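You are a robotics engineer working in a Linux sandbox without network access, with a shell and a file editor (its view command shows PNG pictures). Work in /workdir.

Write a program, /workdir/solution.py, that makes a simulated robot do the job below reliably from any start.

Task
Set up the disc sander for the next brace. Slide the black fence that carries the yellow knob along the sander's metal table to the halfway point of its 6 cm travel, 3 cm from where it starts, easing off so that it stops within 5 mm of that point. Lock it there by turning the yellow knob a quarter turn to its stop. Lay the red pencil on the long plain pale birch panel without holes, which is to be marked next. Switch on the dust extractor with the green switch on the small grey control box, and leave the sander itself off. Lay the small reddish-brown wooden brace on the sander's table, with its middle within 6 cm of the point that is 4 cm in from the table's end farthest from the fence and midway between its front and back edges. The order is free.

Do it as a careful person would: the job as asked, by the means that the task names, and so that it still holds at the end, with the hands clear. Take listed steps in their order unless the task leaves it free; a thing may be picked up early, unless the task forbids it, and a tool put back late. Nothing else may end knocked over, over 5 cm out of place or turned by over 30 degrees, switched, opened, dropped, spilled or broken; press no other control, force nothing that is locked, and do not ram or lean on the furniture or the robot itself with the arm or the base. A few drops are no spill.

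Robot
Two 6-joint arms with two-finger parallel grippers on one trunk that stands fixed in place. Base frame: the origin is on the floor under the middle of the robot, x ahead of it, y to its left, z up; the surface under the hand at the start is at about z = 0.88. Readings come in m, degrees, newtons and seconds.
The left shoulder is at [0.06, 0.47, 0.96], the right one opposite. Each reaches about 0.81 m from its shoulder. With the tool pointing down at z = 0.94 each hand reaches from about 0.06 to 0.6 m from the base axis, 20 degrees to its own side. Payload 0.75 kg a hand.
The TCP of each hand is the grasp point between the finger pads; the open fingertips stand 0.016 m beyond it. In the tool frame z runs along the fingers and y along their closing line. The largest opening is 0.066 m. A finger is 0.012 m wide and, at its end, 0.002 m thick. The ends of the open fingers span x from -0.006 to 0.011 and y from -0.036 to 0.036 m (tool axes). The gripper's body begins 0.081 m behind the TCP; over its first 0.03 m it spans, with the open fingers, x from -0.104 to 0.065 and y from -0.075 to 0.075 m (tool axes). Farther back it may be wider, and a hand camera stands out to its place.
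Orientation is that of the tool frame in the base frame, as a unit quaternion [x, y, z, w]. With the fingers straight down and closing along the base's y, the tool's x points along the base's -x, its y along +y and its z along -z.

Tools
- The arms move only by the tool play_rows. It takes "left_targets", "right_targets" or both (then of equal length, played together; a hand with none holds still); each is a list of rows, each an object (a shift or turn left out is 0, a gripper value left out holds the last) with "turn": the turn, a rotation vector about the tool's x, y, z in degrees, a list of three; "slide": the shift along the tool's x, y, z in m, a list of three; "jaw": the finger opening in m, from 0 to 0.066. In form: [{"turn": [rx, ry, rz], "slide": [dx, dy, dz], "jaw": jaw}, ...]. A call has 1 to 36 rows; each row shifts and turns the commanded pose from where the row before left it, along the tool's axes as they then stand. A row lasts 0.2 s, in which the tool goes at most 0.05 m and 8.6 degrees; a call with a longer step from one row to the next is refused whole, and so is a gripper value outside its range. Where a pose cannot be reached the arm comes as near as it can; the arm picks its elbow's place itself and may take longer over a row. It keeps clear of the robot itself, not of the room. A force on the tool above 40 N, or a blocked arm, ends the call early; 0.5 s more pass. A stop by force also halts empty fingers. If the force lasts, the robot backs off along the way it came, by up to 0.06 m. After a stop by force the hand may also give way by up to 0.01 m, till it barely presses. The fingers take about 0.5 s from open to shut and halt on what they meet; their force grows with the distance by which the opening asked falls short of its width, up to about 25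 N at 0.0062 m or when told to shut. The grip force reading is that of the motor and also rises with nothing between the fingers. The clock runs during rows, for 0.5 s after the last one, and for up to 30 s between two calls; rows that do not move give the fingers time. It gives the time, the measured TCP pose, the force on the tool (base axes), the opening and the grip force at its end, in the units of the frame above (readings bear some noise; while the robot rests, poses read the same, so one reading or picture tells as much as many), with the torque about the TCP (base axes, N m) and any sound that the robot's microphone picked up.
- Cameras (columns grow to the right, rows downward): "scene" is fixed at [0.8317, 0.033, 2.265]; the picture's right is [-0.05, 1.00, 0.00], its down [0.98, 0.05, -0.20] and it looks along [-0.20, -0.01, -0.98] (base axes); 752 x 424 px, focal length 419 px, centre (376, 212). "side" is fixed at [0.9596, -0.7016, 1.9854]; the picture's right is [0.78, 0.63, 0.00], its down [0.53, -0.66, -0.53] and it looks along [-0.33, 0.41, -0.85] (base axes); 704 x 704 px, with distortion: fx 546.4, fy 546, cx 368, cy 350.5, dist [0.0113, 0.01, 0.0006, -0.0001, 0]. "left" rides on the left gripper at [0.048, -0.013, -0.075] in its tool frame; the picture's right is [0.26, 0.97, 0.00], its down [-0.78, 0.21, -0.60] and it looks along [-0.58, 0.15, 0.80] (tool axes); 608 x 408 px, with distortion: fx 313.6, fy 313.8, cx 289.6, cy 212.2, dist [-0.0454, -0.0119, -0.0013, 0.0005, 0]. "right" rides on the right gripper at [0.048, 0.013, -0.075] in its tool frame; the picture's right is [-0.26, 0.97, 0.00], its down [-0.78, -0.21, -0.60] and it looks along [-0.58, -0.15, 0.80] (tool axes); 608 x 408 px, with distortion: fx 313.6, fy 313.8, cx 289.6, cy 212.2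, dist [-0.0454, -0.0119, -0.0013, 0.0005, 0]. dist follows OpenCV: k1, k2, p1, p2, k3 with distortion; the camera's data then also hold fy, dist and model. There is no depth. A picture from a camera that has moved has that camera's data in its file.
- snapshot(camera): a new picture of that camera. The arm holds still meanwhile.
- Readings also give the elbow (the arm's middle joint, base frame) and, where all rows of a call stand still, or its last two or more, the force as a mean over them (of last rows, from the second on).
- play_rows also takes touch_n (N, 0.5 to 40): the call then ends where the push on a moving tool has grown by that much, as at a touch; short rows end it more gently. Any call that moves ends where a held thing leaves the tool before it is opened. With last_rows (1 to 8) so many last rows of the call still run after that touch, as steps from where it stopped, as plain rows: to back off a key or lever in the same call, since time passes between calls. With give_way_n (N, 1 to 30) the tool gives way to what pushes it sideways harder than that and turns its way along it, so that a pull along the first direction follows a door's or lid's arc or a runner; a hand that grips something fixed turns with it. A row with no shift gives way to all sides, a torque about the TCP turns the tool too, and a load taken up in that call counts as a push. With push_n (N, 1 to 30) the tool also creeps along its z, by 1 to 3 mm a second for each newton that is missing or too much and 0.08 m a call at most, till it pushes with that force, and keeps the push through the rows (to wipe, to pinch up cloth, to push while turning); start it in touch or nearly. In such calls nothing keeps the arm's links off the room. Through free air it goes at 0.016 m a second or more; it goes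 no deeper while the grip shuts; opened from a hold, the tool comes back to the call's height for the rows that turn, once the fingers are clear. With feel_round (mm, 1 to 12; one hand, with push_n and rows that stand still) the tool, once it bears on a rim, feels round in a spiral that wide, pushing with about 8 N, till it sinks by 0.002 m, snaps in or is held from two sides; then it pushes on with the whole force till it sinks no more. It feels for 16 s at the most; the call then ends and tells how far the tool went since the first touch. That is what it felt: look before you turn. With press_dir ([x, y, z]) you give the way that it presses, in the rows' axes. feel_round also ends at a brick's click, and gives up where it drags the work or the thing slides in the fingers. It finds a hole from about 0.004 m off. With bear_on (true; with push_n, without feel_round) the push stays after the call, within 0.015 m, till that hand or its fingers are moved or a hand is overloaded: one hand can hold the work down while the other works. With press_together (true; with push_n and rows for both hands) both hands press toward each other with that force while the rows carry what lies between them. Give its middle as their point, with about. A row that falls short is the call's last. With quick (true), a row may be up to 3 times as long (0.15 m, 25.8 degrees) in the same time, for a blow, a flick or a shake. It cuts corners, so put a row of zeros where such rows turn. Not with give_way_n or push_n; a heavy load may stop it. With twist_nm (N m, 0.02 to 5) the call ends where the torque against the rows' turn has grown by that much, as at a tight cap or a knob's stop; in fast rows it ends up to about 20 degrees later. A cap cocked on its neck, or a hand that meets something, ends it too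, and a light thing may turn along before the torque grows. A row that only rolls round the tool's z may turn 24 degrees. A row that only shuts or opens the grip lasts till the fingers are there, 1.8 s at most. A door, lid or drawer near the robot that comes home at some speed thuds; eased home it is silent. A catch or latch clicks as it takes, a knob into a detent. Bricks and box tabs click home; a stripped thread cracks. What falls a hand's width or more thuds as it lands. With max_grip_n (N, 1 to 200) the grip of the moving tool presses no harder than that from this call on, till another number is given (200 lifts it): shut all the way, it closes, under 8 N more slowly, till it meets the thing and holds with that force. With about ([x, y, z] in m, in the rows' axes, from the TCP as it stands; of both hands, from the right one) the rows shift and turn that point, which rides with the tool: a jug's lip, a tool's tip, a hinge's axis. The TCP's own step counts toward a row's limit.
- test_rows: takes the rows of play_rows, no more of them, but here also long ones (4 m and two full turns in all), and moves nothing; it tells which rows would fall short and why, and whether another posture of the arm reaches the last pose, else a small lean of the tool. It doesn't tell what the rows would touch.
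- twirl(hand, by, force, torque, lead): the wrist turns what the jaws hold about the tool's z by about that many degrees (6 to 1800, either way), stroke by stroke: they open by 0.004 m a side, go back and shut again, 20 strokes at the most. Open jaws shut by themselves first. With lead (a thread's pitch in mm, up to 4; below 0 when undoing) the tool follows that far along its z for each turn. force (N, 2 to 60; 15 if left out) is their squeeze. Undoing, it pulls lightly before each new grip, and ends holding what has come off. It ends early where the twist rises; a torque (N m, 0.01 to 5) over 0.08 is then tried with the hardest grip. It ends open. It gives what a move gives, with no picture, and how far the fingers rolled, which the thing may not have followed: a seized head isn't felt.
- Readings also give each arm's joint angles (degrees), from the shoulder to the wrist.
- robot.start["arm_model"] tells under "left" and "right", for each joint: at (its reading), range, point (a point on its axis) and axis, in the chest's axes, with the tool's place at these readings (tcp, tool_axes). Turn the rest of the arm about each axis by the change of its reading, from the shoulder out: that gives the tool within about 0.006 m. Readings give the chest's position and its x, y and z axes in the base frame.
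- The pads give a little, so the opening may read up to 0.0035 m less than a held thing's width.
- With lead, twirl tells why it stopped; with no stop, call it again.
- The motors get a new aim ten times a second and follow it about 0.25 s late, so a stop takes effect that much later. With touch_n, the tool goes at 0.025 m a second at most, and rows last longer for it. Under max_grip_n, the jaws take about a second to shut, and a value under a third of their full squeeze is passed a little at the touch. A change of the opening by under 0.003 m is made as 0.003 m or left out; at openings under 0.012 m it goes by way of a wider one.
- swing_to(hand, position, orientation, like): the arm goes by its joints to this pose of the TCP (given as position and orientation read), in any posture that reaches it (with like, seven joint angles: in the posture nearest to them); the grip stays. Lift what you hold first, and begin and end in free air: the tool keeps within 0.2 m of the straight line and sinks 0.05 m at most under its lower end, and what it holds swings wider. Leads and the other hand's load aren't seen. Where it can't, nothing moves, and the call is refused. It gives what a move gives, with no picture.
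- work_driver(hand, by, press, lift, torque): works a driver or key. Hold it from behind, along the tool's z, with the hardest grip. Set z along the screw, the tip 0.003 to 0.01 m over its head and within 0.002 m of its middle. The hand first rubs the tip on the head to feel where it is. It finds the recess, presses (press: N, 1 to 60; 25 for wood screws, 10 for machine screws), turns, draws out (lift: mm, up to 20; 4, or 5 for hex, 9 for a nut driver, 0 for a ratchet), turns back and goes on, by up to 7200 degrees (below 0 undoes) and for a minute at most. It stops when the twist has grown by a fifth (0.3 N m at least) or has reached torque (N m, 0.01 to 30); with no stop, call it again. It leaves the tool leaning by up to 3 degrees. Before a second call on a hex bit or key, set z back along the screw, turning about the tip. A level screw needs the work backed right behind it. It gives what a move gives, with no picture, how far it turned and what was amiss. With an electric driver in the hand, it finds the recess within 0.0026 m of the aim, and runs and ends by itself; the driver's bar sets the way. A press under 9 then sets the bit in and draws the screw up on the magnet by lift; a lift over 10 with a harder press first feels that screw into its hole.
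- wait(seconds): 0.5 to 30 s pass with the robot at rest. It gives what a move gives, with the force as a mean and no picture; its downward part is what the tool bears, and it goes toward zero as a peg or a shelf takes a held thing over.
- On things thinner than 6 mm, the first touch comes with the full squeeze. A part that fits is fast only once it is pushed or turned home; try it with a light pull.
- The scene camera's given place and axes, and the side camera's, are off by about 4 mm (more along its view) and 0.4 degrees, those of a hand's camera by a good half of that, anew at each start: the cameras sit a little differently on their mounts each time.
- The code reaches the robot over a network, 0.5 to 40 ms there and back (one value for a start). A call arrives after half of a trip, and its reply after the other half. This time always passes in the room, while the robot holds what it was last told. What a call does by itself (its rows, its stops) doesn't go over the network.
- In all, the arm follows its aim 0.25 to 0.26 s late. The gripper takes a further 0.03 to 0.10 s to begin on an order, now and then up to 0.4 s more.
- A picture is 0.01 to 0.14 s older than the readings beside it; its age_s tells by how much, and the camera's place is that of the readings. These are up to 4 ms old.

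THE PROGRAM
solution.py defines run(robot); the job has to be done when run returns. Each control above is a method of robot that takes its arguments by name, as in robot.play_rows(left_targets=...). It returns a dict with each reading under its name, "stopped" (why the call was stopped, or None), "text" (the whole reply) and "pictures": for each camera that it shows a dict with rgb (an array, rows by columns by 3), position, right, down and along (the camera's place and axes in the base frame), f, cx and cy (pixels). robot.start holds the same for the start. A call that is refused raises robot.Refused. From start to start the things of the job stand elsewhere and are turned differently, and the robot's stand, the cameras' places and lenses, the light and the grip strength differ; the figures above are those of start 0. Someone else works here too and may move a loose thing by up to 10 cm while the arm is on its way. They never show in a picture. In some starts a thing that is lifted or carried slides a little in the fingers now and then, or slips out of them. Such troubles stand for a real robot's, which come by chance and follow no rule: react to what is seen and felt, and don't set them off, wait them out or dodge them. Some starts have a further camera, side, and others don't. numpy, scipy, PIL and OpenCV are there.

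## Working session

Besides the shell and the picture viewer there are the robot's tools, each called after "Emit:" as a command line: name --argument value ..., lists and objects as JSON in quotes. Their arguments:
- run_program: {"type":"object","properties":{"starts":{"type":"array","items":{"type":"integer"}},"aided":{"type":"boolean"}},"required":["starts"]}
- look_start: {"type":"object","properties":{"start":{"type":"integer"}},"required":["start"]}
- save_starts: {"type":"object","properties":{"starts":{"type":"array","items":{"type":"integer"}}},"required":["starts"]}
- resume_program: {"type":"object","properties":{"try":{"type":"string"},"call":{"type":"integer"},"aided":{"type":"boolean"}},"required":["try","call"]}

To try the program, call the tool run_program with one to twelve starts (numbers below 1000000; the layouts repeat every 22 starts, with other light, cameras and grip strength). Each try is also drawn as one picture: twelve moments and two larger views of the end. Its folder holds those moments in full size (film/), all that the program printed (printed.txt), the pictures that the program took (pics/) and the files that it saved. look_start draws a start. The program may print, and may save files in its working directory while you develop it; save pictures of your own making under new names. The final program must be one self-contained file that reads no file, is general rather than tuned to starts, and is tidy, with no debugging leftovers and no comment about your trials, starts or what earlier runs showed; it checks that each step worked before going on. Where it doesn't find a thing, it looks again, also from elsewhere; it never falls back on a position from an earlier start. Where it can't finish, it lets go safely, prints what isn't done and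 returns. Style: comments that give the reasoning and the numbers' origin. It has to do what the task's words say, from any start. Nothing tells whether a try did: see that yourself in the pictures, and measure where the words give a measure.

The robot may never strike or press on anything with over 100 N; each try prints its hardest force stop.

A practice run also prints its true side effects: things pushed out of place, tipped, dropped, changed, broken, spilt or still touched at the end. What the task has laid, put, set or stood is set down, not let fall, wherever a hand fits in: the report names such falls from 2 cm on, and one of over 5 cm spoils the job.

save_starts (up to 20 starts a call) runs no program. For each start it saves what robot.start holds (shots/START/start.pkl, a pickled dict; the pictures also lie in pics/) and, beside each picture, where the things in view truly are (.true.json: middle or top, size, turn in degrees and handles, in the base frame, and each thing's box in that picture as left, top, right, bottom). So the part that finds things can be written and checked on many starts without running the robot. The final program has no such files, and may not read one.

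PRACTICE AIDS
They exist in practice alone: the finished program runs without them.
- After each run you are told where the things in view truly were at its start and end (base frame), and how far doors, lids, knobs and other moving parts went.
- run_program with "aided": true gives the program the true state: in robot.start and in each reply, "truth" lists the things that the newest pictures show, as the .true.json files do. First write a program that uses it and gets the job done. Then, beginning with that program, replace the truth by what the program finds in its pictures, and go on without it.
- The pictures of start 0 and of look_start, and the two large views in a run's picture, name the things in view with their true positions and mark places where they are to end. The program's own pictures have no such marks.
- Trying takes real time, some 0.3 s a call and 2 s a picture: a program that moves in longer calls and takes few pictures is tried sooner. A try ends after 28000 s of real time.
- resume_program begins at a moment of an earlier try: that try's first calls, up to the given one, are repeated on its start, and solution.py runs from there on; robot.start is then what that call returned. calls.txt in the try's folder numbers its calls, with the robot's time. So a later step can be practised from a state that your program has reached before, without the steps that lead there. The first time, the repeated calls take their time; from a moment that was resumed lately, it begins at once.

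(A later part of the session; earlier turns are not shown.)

```bash
cd /workdir/dev; ls; wc -l src/*.py; cat src/p5.py
```

```text
anchor.py
build.sh
common.py
dims.py
dims2.py
dims3.py
errfit.py
exp1.py
exp_knob.py
fing.py
lib0.py
lib1.py
main.py
map.pkl
ortho.py
replay.py
sfm.py
sfm_005_start0.pkl
show.sh
src
stats.py
sub.py
summ.py
t_hand.py
t_plan.py
t_scene.py
t_show.py
t_turns.py
tail.py
vis.py
  136 src/p1.py
  121 src/p2.py
  255 src/p3.py
  167 src/p4.py
  267 src/p5.py
  258 src/p6.py
  369 src/p7.py
 1573 total
# ---------------------------------------------------------------------------------- arms

JOINTS = [0, 1, 3, 4, 5, 6]     # the third of the seven readings belongs to no joint


def finger_corners(gap, side, margin=0.0):
    """A finger is a wedge: thin at its tip, 42 mm thick at its root 65 mm behind the TCP."""
    tip = lattice((-0.002 - margin, 0.011 + margin), (-margin, 0.003 + margin), [TIP + margin])
    root = lattice((-0.015 - margin, 0.026 + margin), (-margin, 0.042 + margin), [-0.065])
    return (np.vstack([tip, root]) + (0, gap / 2, 0)) * (1, side, 1)


class HandView(View):
    """A picture of a hand's camera, whose true pose depends on the arm's errors."""

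    def __init__(self, picture, arm, gap):
        super().__init__(picture)
        self.arm = arm
        tool = self.given_pose @ inv(arm.mount)
        self.joints = arm.chain.solve(tool, arm.chain.guess(tool))
        to_camera = inv(self.camera(arm.belief)) @ self.tool(arm.belief)
        self.clear = self.without(*[apply(to_camera, finger_corners(gap, side, 0.001)) for side in (-1, 1)])

    def tool(self, state):
        play = state['play']
        return self.arm.true_pose(self.joints, state) @ pose(play[:3], play[3:])

    def camera(self, state):
        error = state[self.arm.name]
        return self.tool(state) @ self.arm.mount @ pose(error[9:12], error[12:15])


class Chain:
    """An arm's kinematics, from the robot's own model."""

    def __init__(self, start, name):
        model = start['arm_model'][name]
        chest = pose(start['chest position'], turn_of(np.array(start['chest axes']).T))
        self.rest, self.range = np.array(model['at'])[JOINTS], np.array(model['range'])[JOINTS]
        self.axes = unit(np.array(model['axis'])[JOINTS]) @ chest[:3, :3].T
        self.points = apply(chest, np.array(model['point'])[JOINTS])
        self.tool = chest @ pose(model['tcp'], turn_of(np.array(model['tool_axes']).T))
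        self.shoulder, elbow, wrist = self.points[[1, 2, 4]]
        self.span = norm(elbow - self.shoulder) + norm(wrist - elbow)
        self.wrist = apply(inv(self.tool), wrist)       # in the tool's frame

    def links(self, joints):
        """How far each link is from where it rests."""
        T, links = np.eye(4), []
        for axis, point, angle in zip(self.axes, self.points, joints - self.rest):
            step = pose(turn=axis * angle)
            step[:3, 3] = point - step[:3, :3] @ point
            T = T @ step
            links.append(T)
        return np.array(links)

    def pose(self, joints):
        return self.links(joints)[-1] @ self.tool

    def pose_and_slopes(self, joints):
        """The tool's pose, and its shift and turn for each radian of each joint."""
        links = self.links(joints)
        T = links[-1] @ self.tool
        axes = np.einsum('jab,jb->ja', links[:, :3, :3], self.axes)
        points = np.einsum('jab,jb->ja', links[:, :3, :3], self.points) + links[:, :3, 3]
        return T, np.hstack([np.cross(axes, T[:3, 3] - points), axes]).T

    def guess(self, target):
        """The resting posture, with the waist and the roll turned toward a pose."""
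        joints = self.rest.copy()
        x, y, _ = apply(target, self.wrist) - self.shoulder
        joints[0] = np.degrees(np.arctan2(y, x)) * self.axes[0, 2]
        R = inv(self.pose(joints)) @ target
        roll = np.degrees(np.arctan2(R[1, 0] - R[0, 1], R[0, 0] + R[1, 1]))
        joints[5] += roll * (self.axes[5] @ self.tool[:3, 2])
        return joints

    def solve(self, target, joints):
        """The joints for a pose, by Newton steps from the given ones; None if there are none."""
        joints = np.array(joints, float)
        for _ in range(40):
            T, J = self.pose_and_slopes(joints)
            miss = pose_miss(target, T)
            if np.abs(miss).max() < 1e-6:
                return joints
            step = np.linalg.solve(J.T @ J + 1e-6 * np.eye(6), J.T @ miss)
            joints += np.degrees(step) * min(1, 0.4 / np.abs(step).max())
        return None


class Arm:
    # Its errors: six joint offsets, a shift of the whole arm, and the camera's shift and turn
    # on its mount. Their sizes follow the description: some millimetres, 2 to 6 degrees in all.
    ERRORS = np.r_[1.5, 1.5, 1.5, 3, 2.5, 2.5, [0.007] * 3, [0.003] * 3, [0.3] * 3]

    def __init__(self, robot, name, belief):
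        self.robot, self.name, self.belief = robot, name, belief
        self.chain, self.reply = Chain(robot.start, name), robot.start
        self.mount = inv(self.read_pose()) @ View(robot.start['pictures'][name]).given_pose
        self.command = self.home = self.joints()
        self.way = np.ones(6)       # which way each joint last turned
        self.calibrate_mount()

    def calibrate_mount(self):
        """Begin with no knowledge of the errors but what the first picture of the fingers gives."""
        self.belief.reset(self.name, np.zeros(15), self.ERRORS)
        view = HandView(self.robot.start['pictures'][self.name], self, WIDE_OPEN)
        fit = max((Fit(self.belief, view, Fingers(view), np.ones_like(view.clear)) for _ in range(3)), key=Fit.quality)
        if fit.quality() > 0.5:
            fit.update(self.belief)
        self.lens = HandView(self.robot.start['pictures'][self.name], self, WIDE_OPEN)
        self.open_view = cv2.GaussianBlur(self.lens.clear, (0, 0), 12, borderType=cv2.BORDER_CONSTANT)

    def reading(self, what):
        return self.reply[f'{self.name}_{what}']

    def gap(self):
        return self.reading('finger_gap')

    def read_pose(self):
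        return pose(self.reading('position'), Rotation.from_quat(self.reading('orientation')).as_rotvec(degrees=True))

    def joints(self):
        """The pose is read more finely than the joints' angles, so they are taken from it."""
        coarse = np.array(self.reading('joint angles'))[JOINTS]
        fine = self.chain.solve(self.read_pose(), coarse)
        return coarse if fine is None else fine

    def true_pose(self, joints, state):
        error = state[self.name]
        return moved(self.chain.pose(joints + error[:6]), error[6:9])

    def tool(self):
        return self.true_pose(self.joints(), self.belief)

    def reach(self, target, near=None, spare=0.01):
        """The joints that truly put the tool there; None unless that leaves some reach to spare."""
        chain, error = self.chain, self.belief[self.name]
        target = moved(target, -error[6:9])
        if norm(apply(target, chain.wrist) - chain.shoulder) > chain.span - spare:
            return None
        joints = chain.solve(target, chain.guess(target) if near is None else near + error[:6])
        if joints is None:
            return None
        joints -= error[:6]
        margin = min(2 + 300 * spare, 6)
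        inside = (joints > chain.range[:, 0] + margin) & (joints < chain.range[:, 1] - margin)
        # With a nearly straight wrist the forearm would spin round for the least move.
        return joints if inside.all() and joints[4] > 15 else None

    def sight(self, tool, points):
        """From 0 to 1, how well the camera would see these points from a pose, jaws wide open."""
        pixels = self.lens.pixels(apply(inv(tool @ self.mount @ pose(self.belief[self.name][9:12])), points))
        return sample(self.open_view, pixels).mean()

    def snapshot(self):
        return HandView(self.robot.snapshot(camera=self.name)['pictures'][self.name], self, self.gap())

    def trail(self, joints, way):
        """How far a joint stays behind its command, through friction, when turning this way.

        Measured on free moves, and taken a little short so as never to overshoot. Lifting,
        the shoulder trails by far the most, in proportion to the lever of the arm's weight.
        """
        trail = np.array([0.12, 0.2, 0.24, 0.28, 0.32, 0.24]) * way
        if way[1] < 0:
            trail[1] = -6.5 * norm((self.chain.pose(joints)[:3, 3] - self.chain.shoulder)[:2]) ** 2
        return trail

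    def send(self, commands, jaw=None):
        """Play joint commands as rows, cut to a row's limits of 0.05 m and 8.6 degrees."""
        rows, last = [], self.chain.pose(self.command)
        for target in map(self.chain.pose, commands):
            step = inv(last) @ target
            count = int(max(norm(step[:3, 3]) / 0.045, norm(turn_of(step)) / 8)) + 1
            for left in range(count, 0, -1):
                step = inv(last) @ between(last, target, 1 / left)
                rows.append({'slide': step[:3, 3].tolist(), 'turn': turn_of(step).tolist()})
                last = last @ step
        if jaw is not None:
            rows[0]['jaw'] = float(jaw)
        for first in range(0, len(rows), 36):
            self.reply = self.robot.play_rows(**{f'{self.name}_targets': rows[first:first + 36]})
            if self.reply['stopped']:
                self.command = self.joints()        # a stop sets the command to where the arm is
                raise Failed(f"the {self.name} arm was stopped: {self.reply['stopped']}")
        self.command = commands[-1]

    def follow(self, path, jaw=None):
        """Go through these joint angles, one to a row, leading each joint by what it trails."""
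        commands, last = [], self.joints()
        # The errors change with the posture, so the farther the arm goes the less they are known.
        distance = norm((self.chain.pose(path[-1]) - self.chain.pose(last))[:3, 3])
        self.belief.loosen(self.name, np.sqrt(distance) * np.r_[[0.3] * 6, [0.002] * 3, [0] * 6])
        for joints in path:
            turning = np.abs(joints - last) > 0.05
            self.way = np.where(turning, np.sign(joints - last), self.way)
            last = np.where(turning, joints, last)
            commands.append(joints + self.trail(joints, self.way))
        self.send(commands, jaw)

    def settle(self, target, within, tries=4):
        """Nudge the tool until it is this near the target.

        To turn the shoulder back, its command would have to cross 2 degrees of friction,
        which it doesn't do finely. So the other joints make up for it then.
        """
        weights = np.r_[1, 1, 1, [0.1] * 3]     # a degree of turn counts like 2 mm
        for _ in range(tries):
            joints, miss = self.joints(), pose_miss(target, self.tool())
            if norm(miss[:3]) < within:
                return
            J = self.chain.pose_and_slopes(joints)[1] * weights[:, None]
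            for _ in range(2):
                step = np.degrees(np.linalg.solve(J.T @ J + 2e-3 * np.eye(6), J.T @ (weights * miss)))
                if step[1] * self.way[1] >= 0:
                    break
                J[:, 1] = 0
            way = np.where(np.abs(step) > 0.05, np.sign(step), self.way)
            step = np.clip(step, -1, 1) + 0.5 * (self.trail(joints, way) - self.trail(joints, self.way))
            self.way = way
            self.send([self.command + step / 2, self.command + step])

    def line(self, target, step):
        """Joint angles along the straight way to a pose, easing in and out."""
        start, joints, path = self.tool(), self.joints(), []
        count = int(max(norm((target - start)[:3, 3]), 0.003 * norm(turn_of(inv(start) @ target))) / step) + 2
        for share in eased(count):
            joints = self.reach(between(start, target, share), joints, spare=0.001)
            if joints is None:
                raise Failed(f'the {self.name} arm cannot go straight there')
            path.append(joints)
        return path

    def move(self, target, step=0.012, jaw=None, within=None):
        """Move straight, by about `step` a row; with within, go on until the tool is that near."""
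        self.follow(self.line(target, step), jaw)
        if within:
            self.settle(target, within)

    def swing(self, goal, step=0.03, jaw=None):
        """Turn all joints evenly to the goal."""
        now = self.joints()
        length = norm((self.chain.pose(goal) - self.chain.pose(now))[:3, 3])
        count = int(max(length, 0.005 * np.abs(goal - now).max()) / step) + 2
        self.follow([now + share * (goal - now) for share in eased(count)], jaw)

    def nudge(self, shift):
        """Add a small shift of the tool to the command, at about 5 mm a second."""
        step = np.degrees(np.linalg.solve(self.chain.pose_and_slopes(self.joints())[1], np.r_[shift, 0, 0, 0]))
        self.send([self.command + share * step for share in eased(int(norm(shift) / 0.001) + 2)])

    def roll(self, angle):
        """Turn the last joint alone, at about 20 degrees a second."""
        self.send([self.command + (0, 0, 0, 0, 0, share * angle) for share in eased(int(abs(angle) / 4) + 2)])

    def grip(self, width):
        self.send([self.command], width)
        return self.gap()


def eased(count):
    """Shares of the way, in count steps that start and end slowly."""
    share = np.arange(1, count + 1) / count
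    return share - 0.8 * np.sin(2 * np.pi * share) / (2 * np.pi)
```

```bash
cd /workdir/dev; cat tail.py; cat src/p1.py; ls ../runs
```

```text
# ======== development only ========
import pickle, traceback, builtins
LOG = open('log.txt', 'w')
def print(*a):
    builtins.print(*a, file=LOG, flush=True)
    if not str(a[0]).startswith(('#', '   ')): builtins.print(str(a[0])[:1500 if 'Traceback' in str(a[0]) else 170])
np.set_printoptions(suppress=True, linewidth=220, precision=2)
DEV = dict(log=[], n=0, verbose=True)
_look, _send, _Fit_init, _snap = Workshop.look, Arm.send, Fit.__init__, Arm.snapshot
def _fit_init(self, *a, **k):
    _Fit_init(self, *a, **k); DEV.setdefault('fits', []).append(self)
Fit.__init__ = _fit_init
def _snapshot(self):
    o = self.robot.snapshot(camera=self.name); DEV['truth'] = o.get('truth'); DEV['pic'] = o['pictures'][self.name]
    return HandView(o['pictures'][self.name], self, self.gap())
Arm.snapshot = _snapshot
def look(self, arm, thing, reach=0.08, view=None):
    DEV['fits'] = []; view = view or arm.snapshot(); before = self.belief.copy()
    ok = _look(self, arm, thing, reach, view)
    f = max(DEV['fits'], key=Fit.quality); v = self.belief[thing.name]; DEV['n'] += 1
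    tr = ''
    for t in DEV.get('truth') or []:
        if (thing.name, t['name']) in (('sander', 'sander fence'), ('sander', 'fence lock'), ('control box', 'extractor switch')): tr += f" true {t['now']}"
        if thing.loose and thing.name in t['name']: tr += f" true {t['centre']} {t.get('yaw')}"
    rel = inv(view.tool(self.belief)) @ thing.frames(self.belief)[-1]; rel0 = inv(view.tool(before)) @ thing.frames(before)[-1]
    extra = v[3:].copy()
    if thing.name == 'sander': extra[1] *= 1000
    print(f"#{DEV['n']} {arm.name[0]} {thing.name[:3]} {'ok' if ok else 'NO'} q", np.array([x.quality() for x in DEV['fits']]), 'sup', f.support, f'u {norm(f.u):.1f}',
          (v[:3] * 1e3).round(1), extra.round(1), 'd', ((rel - rel0)[:3, 3] * 1e3).round(1), tr)
    im = view.rgb.astype(np.uint8).copy()
    if hasattr(f, 'hits') and len(f.hits) == len(f.pixels):
        for p, h in zip(f.pixels, f.hits): cv2.circle(im, tuple(map(int, np.round(p))), 1, (0, 255, 255) if h > .5 else (255, 0, 255), -1)
    cv2.putText(im, f"{DEV['n']} {thing.name} {f.quality():.2f}", (5, 400), 0, .6, (0, 255, 0), 2)
    cv2.imwrite(f"fit_{DEV['n']:03d}.jpg", im[..., ::-1])
    DEV['log'].append(dict(n=DEV['n'], arm=arm.name, thing=thing.name, reach=reach, pic=DEV['pic'], gap=arm.gap(), mean=before.mean, cov=before.cov, slots=before.slots, located=[t.name for t in self.located]))
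    return ok
Workshop.look = look
_watch = Job.watch_fence
def watch_fence(self, arm):
    DEV['fits'] = []; v = _watch(self, arm); f = max(DEV['fits'], key=lambda f: f.support[:2].min())
    print(f"#w {v[0]*1e3:.1f} {v[1]:.0f} sup", f.support, 'true', [t['now'] for t in DEV.get('truth') or [] if t['name'] in ('sander fence', 'fence lock')], 'gap', arm.gap())
    return v
Job.watch_fence = watch_fence
def send(self, commands, jaw=None):
    import inspect
    try: _send(self, commands, jaw)
    finally:
        r = self.reply; names = [f.function for f in inspect.stack()[1:5] if f.function not in ('follow',)]
        sound = [l for l in r['text'].split('\n') if 'sound' in l.lower() or 'hear' in l.lower()]
        for t in r.get('truth') or []:
            if 0.002 < self.gap() < .035 and names[0] != 'grip' and 'carry' in [f.function for f in inspect.stack()[:9]] and any(k in t['name'] for k in ('brace', 'pencil')) and norm(np.array(t['centre']) - self.tool()[:3, 3]) < .08:
                sound = sound + [f"held {(apply(inv(self.tool()), t['centre']) * 1e3).round(0)}"]
        if True:
            print(f"   {r['clock']:.1f} {self.name[0]} {'<'.join(names[:2])} n{len(commands)} at", (self.tool()[:3, 3] * 1e3).round(1), 'lag', (self.joints() - commands[-1]).round(1), 'F', np.round(self.reading('force')), 'gap', self.gap(), r['stopped'] or '', *sound)
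Arm.send = send
_run = run
def run(robot):
    try: _run(robot)
    except Exception: print(traceback.format_exc())
    finally: pickle.dump(dict(start=dict(robot.start), log=DEV['log']), open('log.pkl', 'wb'))
"""Set up the disc sander: fence, lock, brace, pencil and dust extractor.

The scene camera tells roughly where things are. The arms' readings are degrees off, so
the hand cameras do the rest: edge models of the things are fitted to their pictures,
and one Kalman filter learns the things' places and the arms' errors together. Every
step is checked in a new picture and done again if it didn't take.

Lengths are in metres and angles in degrees. A pose is a 4 x 4 matrix. The things' sizes
are the task's, or else their build as measured in close pictures; no place is assumed.
"""
import copy
import itertools

import cv2
import numpy as np
from numpy.linalg import inv, norm
from scipy.ndimage import gaussian_filter1d, maximum_filter1d
from scipy.spatial.transform import Rotation

BENCH = 0.88        # the bench top's height, from the robot's description
ALOFT = 0.98        # what is higher than this lies on the sander's table, not on the bench
TIP = 0.016         # the fingertips stand this far beyond the TCP
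WIDE_OPEN = 0.066


class Failed(Exception):
    """A step can't be carried out as planned."""


# ------------------------------------------------------------------------------ geometry

def unit(v):
    v = np.asarray(v, float)
    return v / np.maximum(norm(v, axis=-1, keepdims=True), 1e-12)


def pose(at=(0, 0, 0), turn=(0, 0, 0)):
    T = np.eye(4)
    T[:3, :3] = cv2.Rodrigues(np.radians(np.asarray(turn, float)))[0]
    T[:3, 3] = at
    return T


def level(x, y, z, yaw):
    return pose((x, y, z), (0, 0, yaw))


def tool_pose(at, heading, tilt, roll=0.0):
    """Fingers pointing down, swung by tilt toward the heading, then rolled about themselves."""
    return level(*at, heading) @ pose(turn=(0, 180 - tilt, 0)) @ pose(turn=(0, 0, roll))


def apply(T, points):
    return np.asarray(points, float) @ T[:3, :3].T + T[:3, 3]


def turn_of(T):
    return Rotation.from_matrix(T[:3, :3]).as_rotvec(degrees=True)


def pose_miss(target, T):
    """The shift, and the turn in radians, that take T to the target."""
    return np.r_[(target - T)[:3, 3], np.radians(turn_of(target @ inv(T)))]


def between(A, B, share):
    T = A @ pose(turn=share * turn_of(inv(A) @ B))
    T[:3, 3] += share * (B - A)[:3, 3]
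    return T


def moved(T, shift):
    return pose(shift) @ T


def wrap(angle, period=360):
    return (angle + period / 2) % period - period / 2


def lattice(*axes):
    """All combinations of the values along each axis, one to a row."""
    return np.stack(np.meshgrid(*axes, indexing='ij'), -1).reshape(-1, len(axes)).astype(float)


def spread(reach, count):
    return np.linspace(-reach, reach, count)


def first(items):
    return items[0]


class Box:
    def __init__(self, centre, half):
        self.centre, self.half = np.array(centre, float), np.array(half, float)

    def corners(self):
        return self.centre + self.half * lattice((-1, 1), (-1, 1), (-1, 1))

    def distance(self, points):
        """Distance of the points from the box, negative inside it."""
        out = np.abs(points - self.centre) - self.half
        return norm(np.maximum(out, 0), axis=-1) + np.minimum(out.max(-1), 0)

    def hides(self, eye, points):
        ray = points - eye
        ray = np.where(np.abs(ray) < 1e-9, 1e-9, ray)
        a, b = (self.centre - self.half - eye) / ray, (self.centre + self.half - eye) / ray
        enter, leave = np.minimum(a, b).max(1), np.maximum(a, b).min(1)
        return (enter < leave) & (enter > 0) & (enter < 0.99)

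    def edges(self, eye, spacing, colour=None, radius=0.0):
        """The edges seen from the eye; with a colour, only the outline. Radius rounds them."""
        half, axes, rows = self.half - radius, np.eye(3), []
        for k, si, sj in itertools.product(range(3), (-1, 1), (-1, 1)):
            i, j = (k + 1) % 3, (k + 2) % 3
            corner = si * axes[i] + sj * axes[j]
            mid = self.centre + corner * half
            faces = int(si * (eye - mid)[i] > 0) + int(sj * (eye - mid)[j] > 0)
            if half[k] > 0.001 and (faces == 1 or (faces == 2 and colour is None)):
                out = unit(np.cross(axes[k], eye - mid))
                out *= np.sign(out @ corner)
                mid, along = mid + radius * out, half[k] * axes[k]
                rows.append(edge(mid - along, mid + along, spacing, out, colour))
        return np.vstack(rows)


def edge(a, b, spacing, outward=(0, 0, 0), colour=None):
    """Points along an edge. Each row: place, direction, outward side, colour of the inner side."""
    a, b = np.asarray(a, float), np.asarray(b, float)
    count = max(1, round(norm(b - a) / spacing))
    rest = np.r_[unit(b - a), outward, np.zeros(3) if colour is None else colour]
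    share = (np.arange(count)[:, None] + 0.5) / count
    return np.hstack([a + share * (b - a), np.tile(rest, (count, 1))])


003_start0
004_start0
005_start0
006_start0
007_start0
008_start0
009_start0
010_start2
010_start3
010_start7
010_start9
011_start0
011_start2
012_start0
012_start2
013_start14
013_start16
013_start2
013_start20
013_start3
013_start7
```

```bash
cd /workdir/dev; cat src/p6.py
```

```text
# --------------------------------------------------------------------------- the workshop

# Points on the gripper's body (its extent is the description's) and on the wrist behind it.
BODY = np.vstack([lattice(np.linspace(-0.104, 0.065, 8), spread(0.075, 7), (-0.081, -0.125)),
                  lattice((-0.035, 0.035), (-0.035, 0.035), (-0.16, -0.2, -0.24))])


def finger_points(gap):
    corners = np.stack([finger_corners(gap, side).reshape(2, 4, 3) for side in (-1, 1)], 1)
    return np.vstack([(corners[0] + share * (corners[1] - corners[0])).reshape(-1, 3)
                      for share in np.linspace(0, 1, 6)])


class Workshop:
    """The arms, what is known about the things, and the means to look and to get about."""
    CLUTTER_TOP = BENCH + 0.11      # a single picture gives no heights; taken as a hand high
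    CELL = 0.005

    def __init__(self, robot):
        self.robot, self.belief = robot, Belief()
        self.arms = [Arm(robot, name, self.belief) for name in ('left', 'right')]
        self.sander, self.box, self.panel = Sander(), ControlBox(), Panel()
        self.brace, self.pencil = Brace(), Pencil()
        self.things = (self.sander, self.box, self.panel, self.brace, self.pencil)
        # The part of the bench that lies before the robot and within its reach.
        self.middle, self.extent = np.array([0.52, 0.0]), np.array([0.3, 0.75])
        for thing in self.things:
            self.belief.reset(thing.name, *thing.first_state())
        self.located, self.dropped = set(), set()
        self.clutter = None

    def frame(self, thing):
        return thing.frame(self.belief)

    def height_under(self, place):
        """The top of what a loose thing would lie on here: the panel, or else the bench."""
        if self.panel in self.located:
            x, y, _ = apply(inv(self.frame(self.panel)), [*place, 0])
            if -0.06 < x < 0.54 and abs(y) < 0.098:
                return self.panel.height(self.belief)
        return BENCH

    def put(self, belief, thing, x, y, yaw, floor=None):
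        """Note a thing as found by its colours: to about 12 mm and 8 degrees."""
        if floor is None:
            floor = self.height_under((x, y)) if thing.loose else BENCH
        belief.reset(thing.name, (x, y, floor + thing.above_bench, yaw), (0.012, 0.012, 0.001, 8))

    def mask_for(self, view, thing, height):
        """The pixels in which to look for a thing at this height.

        The sander's table hides what is lower, and its disc is as brown as the brace.
        """
        if thing is self.sander or self.sander not in self.located:
            return view.clear
        to_camera = inv(view.camera(self.belief)) @ self.frame(self.sander)
        boxes = [self.sander.disc] if height > ALOFT else self.sander.solids[:3]
        return view.without(*[apply(to_camera, box.corners()) for box in boxes])

    # ----- looking

    def overview(self, things, picture=None):
        """Look for things in the scene camera's picture, and note what else stands on the bench."""
        view = View(picture or self.robot.snapshot(camera='scene')['pictures']['scene'])
        for thing in things:
            self.located.discard(thing)
            regions, finds = [(BENCH, self.middle, self.extent)], []
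            if thing in self.dropped and self.sander in self.located:
                x, y, z = apply(self.frame(self.sander), self.sander.table.centre + (0, 0, self.sander.table.half[2]))
                regions.append((z, np.array([x, y]), self.sander.table.half[:2]))
            for floor, middle, extent in regions:
                self.put(self.belief, thing, *middle, 0, floor)
                finds.append((*search(view, self.belief, thing, self.mask_for(view, thing, floor), middle, extent, thing.yaws), floor))
            score, *place, floor = max(finds)
            self.put(self.belief, thing, *place, floor if floor > ALOFT else None)
            if score > thing.sure:
                self.located.add(thing)
        self.map_clutter(view)

    def map_clutter(self, view):
        """How far each spot of the bench is from anything unknown: what is darker and less yellow."""
        to_camera = inv(view.given_pose)
        xs, ys = (middle + np.arange(-extent, extent, self.CELL) for middle, extent in zip(self.middle, self.extent))
        cells = lattice(xs, ys, [BENCH])
        known = [apply(self.frame(thing), Box(box.centre, box.half + 0.012).corners())
                 for thing in self.located for box in thing.solids]
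        known += [apply(arm.tool(), np.vstack([BODY, finger_points(WIDE_OPEN)])) for arm in self.arms]
        pixels = view.pixels(apply(to_camera, cells))
        seen = sample(view.without(*[apply(to_camera, corners) for corners in known]), pixels) > 0.99
        colours = sample(view.log, pixels)
        bench = np.median(colours[seen & (colours @ DARK < np.percentile(colours[seen] @ DARK, 30))], 0)
        clutter = seen & ((colours - bench) @ (DARK + 4 * RED - 2 * YELLOW) > 0.85)     # shadows stay under 0.7
        clutter = cv2.morphologyEx(clutter.reshape(len(xs), -1).astype(np.uint8), cv2.MORPH_OPEN, np.ones((3, 3)))
        clutter[:3] = 0         # the bench's own front edge
        self.clutter = self.CELL * cv2.distanceTransform(1 - clutter, cv2.DIST_L2, 5)

    def look(self, arm, thing, reach=0.08, view=None):
        """Measure the thing in a picture of this hand. A loose one may have been moved by `reach`."""
        view, belief = view or arm.snapshot(), self.belief
        x, y, z, yaw = belief[thing.name][:4]
        mask = self.mask_for(view, thing, z)
        _, *place = search(view, belief, thing, mask, np.array([x, y]), reach, thing.yaws)
        place[2] = yaw + wrap(place[2] - yaw, 180)
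        found = level(place[0], place[1], z, place[2])
        best = max((Fit(belief, view, thing, mask, start) for start in (None, found, found)), key=Fit.quality)
        # Other guesses: it lies elsewhere, or its parts stand otherwise. They must fit clearly better.
        guesses, anew = [], belief.copy()
        if thing.loose or thing not in self.located:
            self.put(anew, thing, *place, z - thing.above_bench if z > ALOFT else None)
            guesses.append((anew, found))
        for mean, sigma in thing.settings(belief) if best.quality() < 0.7 else ():
            guesses.append((anew.copy(), None))
            guesses[-1][0].reset(thing.name, mean, sigma, first=4)
        fits = [Fit(guess, view, thing, mask, start) for guess, start in guesses]
        best = max([best, *fits], key=lambda fit: fit.quality() - 0.06 * (fit in fits))
        if best.quality() < 0.6:        # true matches reach 0.7 to 0.9, chance ones about 0.5
            return False
        best.update(belief)
        self.located.add(thing)
        return True

    def viewpoints(self, arm, thing, near, backs):
        """Joint angles from which the thing shows, best first; all are close to the pose `near`."""
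        points, options = thing.key_points(self.belief), []
        for back, shift, tip, side in itertools.product(backs, (0, 0.03, 0.06), (0, -15, 15, -30), (0, -0.03, 0.03)):
            tool = near @ pose(turn=(0, tip, 0)) @ pose((shift, side, -back))
            cost = 3 * (1 - arm.sight(tool, points)) + 2 * (shift + abs(side) + abs(back - backs[0])) + abs(tip) / 150
            options.append((cost, tool))
        found = 0
        for _, tool in sorted(options, key=lambda option: option[0]):
            joints = arm.reach(tool, spare=0.02)
            if joints is not None and self.room(tool, WIDE_OPEN) > 0.02:
                yield joints
                found += 1
                if found > 20:
                    return

    def inspect(self, arm, thing, near, backs=(0.08, 0.11, 0.14), reach=0.08):
        """Go and measure the thing; where one picture doesn't do, try from two other places."""
        for joints in itertools.islice(self.viewpoints(arm, thing, near, backs), 0, None, 8):
            self.travel(arm, joints, WIDE_OPEN)
            if self.look(arm, thing, reach):
                return True
        return False

    def measure(self, arm, thing, near, backs, reach=0.08):
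        if not self.inspect(arm, thing, near, backs, reach):
            self.located.discard(thing)
            raise Failed(f'the {thing.name} does not show where it should be')

    def sweep(self, thing):
        """Last resort: each hand looks down on the bench from several places."""
        for arm in sorted(self.arms, key=lambda arm: norm(arm.chain.shoulder[:2] - self.belief[thing.name][:2])):
            inward = -np.sign(arm.chain.shoulder[1])
            for heading, radius in itertools.product((30, 0, 60), (0.25, 0.38)):
                way = level(*arm.chain.shoulder[:2], 0, inward * heading)
                tool = way @ tool_pose((radius, 0, BENCH + 0.28), 0, 0)
                joints = arm.reach(tool)
                if joints is None or self.room(tool, WIDE_OPEN) < 0.02:
                    continue
                self.travel(arm, joints, WIDE_OPEN)
                self.located.discard(thing)
                self.put(self.belief, thing, *apply(way, (radius + 0.1, 0, 0))[:2], 0, BENCH)
                if self.look(arm, thing, 0.3):
                    return
            self.park(arm)
        self.located.discard(thing)
        raise Failed(f'the {thing.name} is nowhere to be seen')

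    def find(self, thing):
        """Make sure that there is a place to go to: from the scene camera, or else from the hands'."""
        if thing not in self.located:
            for arm in self.arms:
                self.park(arm)
            self.overview([thing])
        if thing not in self.located:
            self.sweep(thing)

    # ----- getting about

    def room(self, tool, gap, but=None, load=None):
        """The least distance from the hand to anything. `but` is the thing the fingers are after."""
        fingers, body = apply(tool, finger_points(gap)), apply(tool, BODY)
        if load is not None:
            body = np.vstack([body, apply(tool, load)])
        points = np.vstack([fingers, body])
        least = (points if but is None else body)[:, 2].min() - BENCH
        for thing in self.located:
            frames = thing.frames(self.belief)
            for part, box in [(0, box) for box in thing.solids] + thing.blinds():
                least = min(least, box.distance(apply(inv(frames[part]), body if thing is but else points)).min())
        cells = (points[:, :2] - self.middle + self.extent) / self.CELL
        cells = np.clip(np.rint(cells).astype(int), 0, np.array(self.clutter.shape) - 1)
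        beside, above = self.clutter[cells[:, 0], cells[:, 1]], points[:, 2] - self.CLUTTER_TOP
        return min(least, np.where(beside > 0, np.hypot(beside, np.maximum(above, 0)), above).min())

    def travel(self, arm, goal, jaw=None, load=None):
        """Go to these joint angles: directly where that is clear, else by way of higher places."""
        start, gap = arm.joints(), max(arm.gap(), jaw or 0)

        def room_at(joints):
            return self.room(arm.true_pose(joints, self.belief), gap, load=load)

        def raised(joints, rise):
            # Up, and in toward the shoulder as far as the reach demands.
            tool = arm.true_pose(joints, self.belief)
            inward = unit((arm.chain.shoulder - tool[:3, 3]) * (1, 1, 0))
            options = (arm.reach(moved(tool, back * inward + (0, 0, rise)), joints) for back in np.arange(0, 0.2, 0.02))
            return next((joints for joints in options if joints is not None), None)

        def tucked(joints):
            return np.r_[joints[0], arm.home[1:5], joints[5]]

        # An end of the way may itself be close to something; the way need be no better than that.
        wanted = min(0.03, 0.8 * room_at(start), 0.8 * room_at(goal))
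        outs, ins = ([None] + [raised(end, rise) for rise in (0.05, 0.12, 0.19)] + [tucked(end)] for end in (start, goal))
        ways = [[joints for joints in (start, a, b, goal) if joints is not None] for a in outs for b in ins]

        def effort(stops):
            # Short and low ways first: what slips from the fingers should not fall far.
            places = np.array([arm.chain.pose(joints)[:3, 3] for joints in stops])
            return norm(np.diff(places, axis=0), axis=1).sum() + places[:, 2].max() + 0.03 * len(stops)

        best = (-np.inf, None)
        for stops in sorted(ways, key=effort):
            least = min(room_at(a + share * (b - a)) for a, b in zip(stops, stops[1:]) for share in np.linspace(0, 1, 12))
            if least > best[0]:
                best = (least, stops)
            if least >= wanted:
                break
        for joints in best[1][1:]:
            arm.swing(joints, 0.03 if load is None else 0.02, jaw)

    def park(self, arm):
        if np.abs(arm.joints() - arm.home).max() > 5:
            self.travel(arm, arm.home, WIDE_OPEN)

    def let_go(self, arm, width):
        """Open just enough, and draw the fingers back along themselves."""
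        arm.grip(max(width, arm.gap()))
        arm.move(arm.tool() @ pose((0, 0, -0.04)))

    def clear_hands(self):
        """Bring both hands home from wherever a step ended. Friction alone can stop a move, so try again."""
        for arm in self.arms:
            for _ in range(4):
                try:
                    if self.room(arm.tool(), arm.gap()) < 0.015:
                        self.let_go(arm, min(max(arm.gap() + 0.008, 0.024), WIDE_OPEN))
                except (Failed, self.robot.Refused) as trouble:
                    print(trouble)
                try:
                    self.park(arm)
                    break
                except (Failed, self.robot.Refused) as trouble:
                    print(trouble)
```

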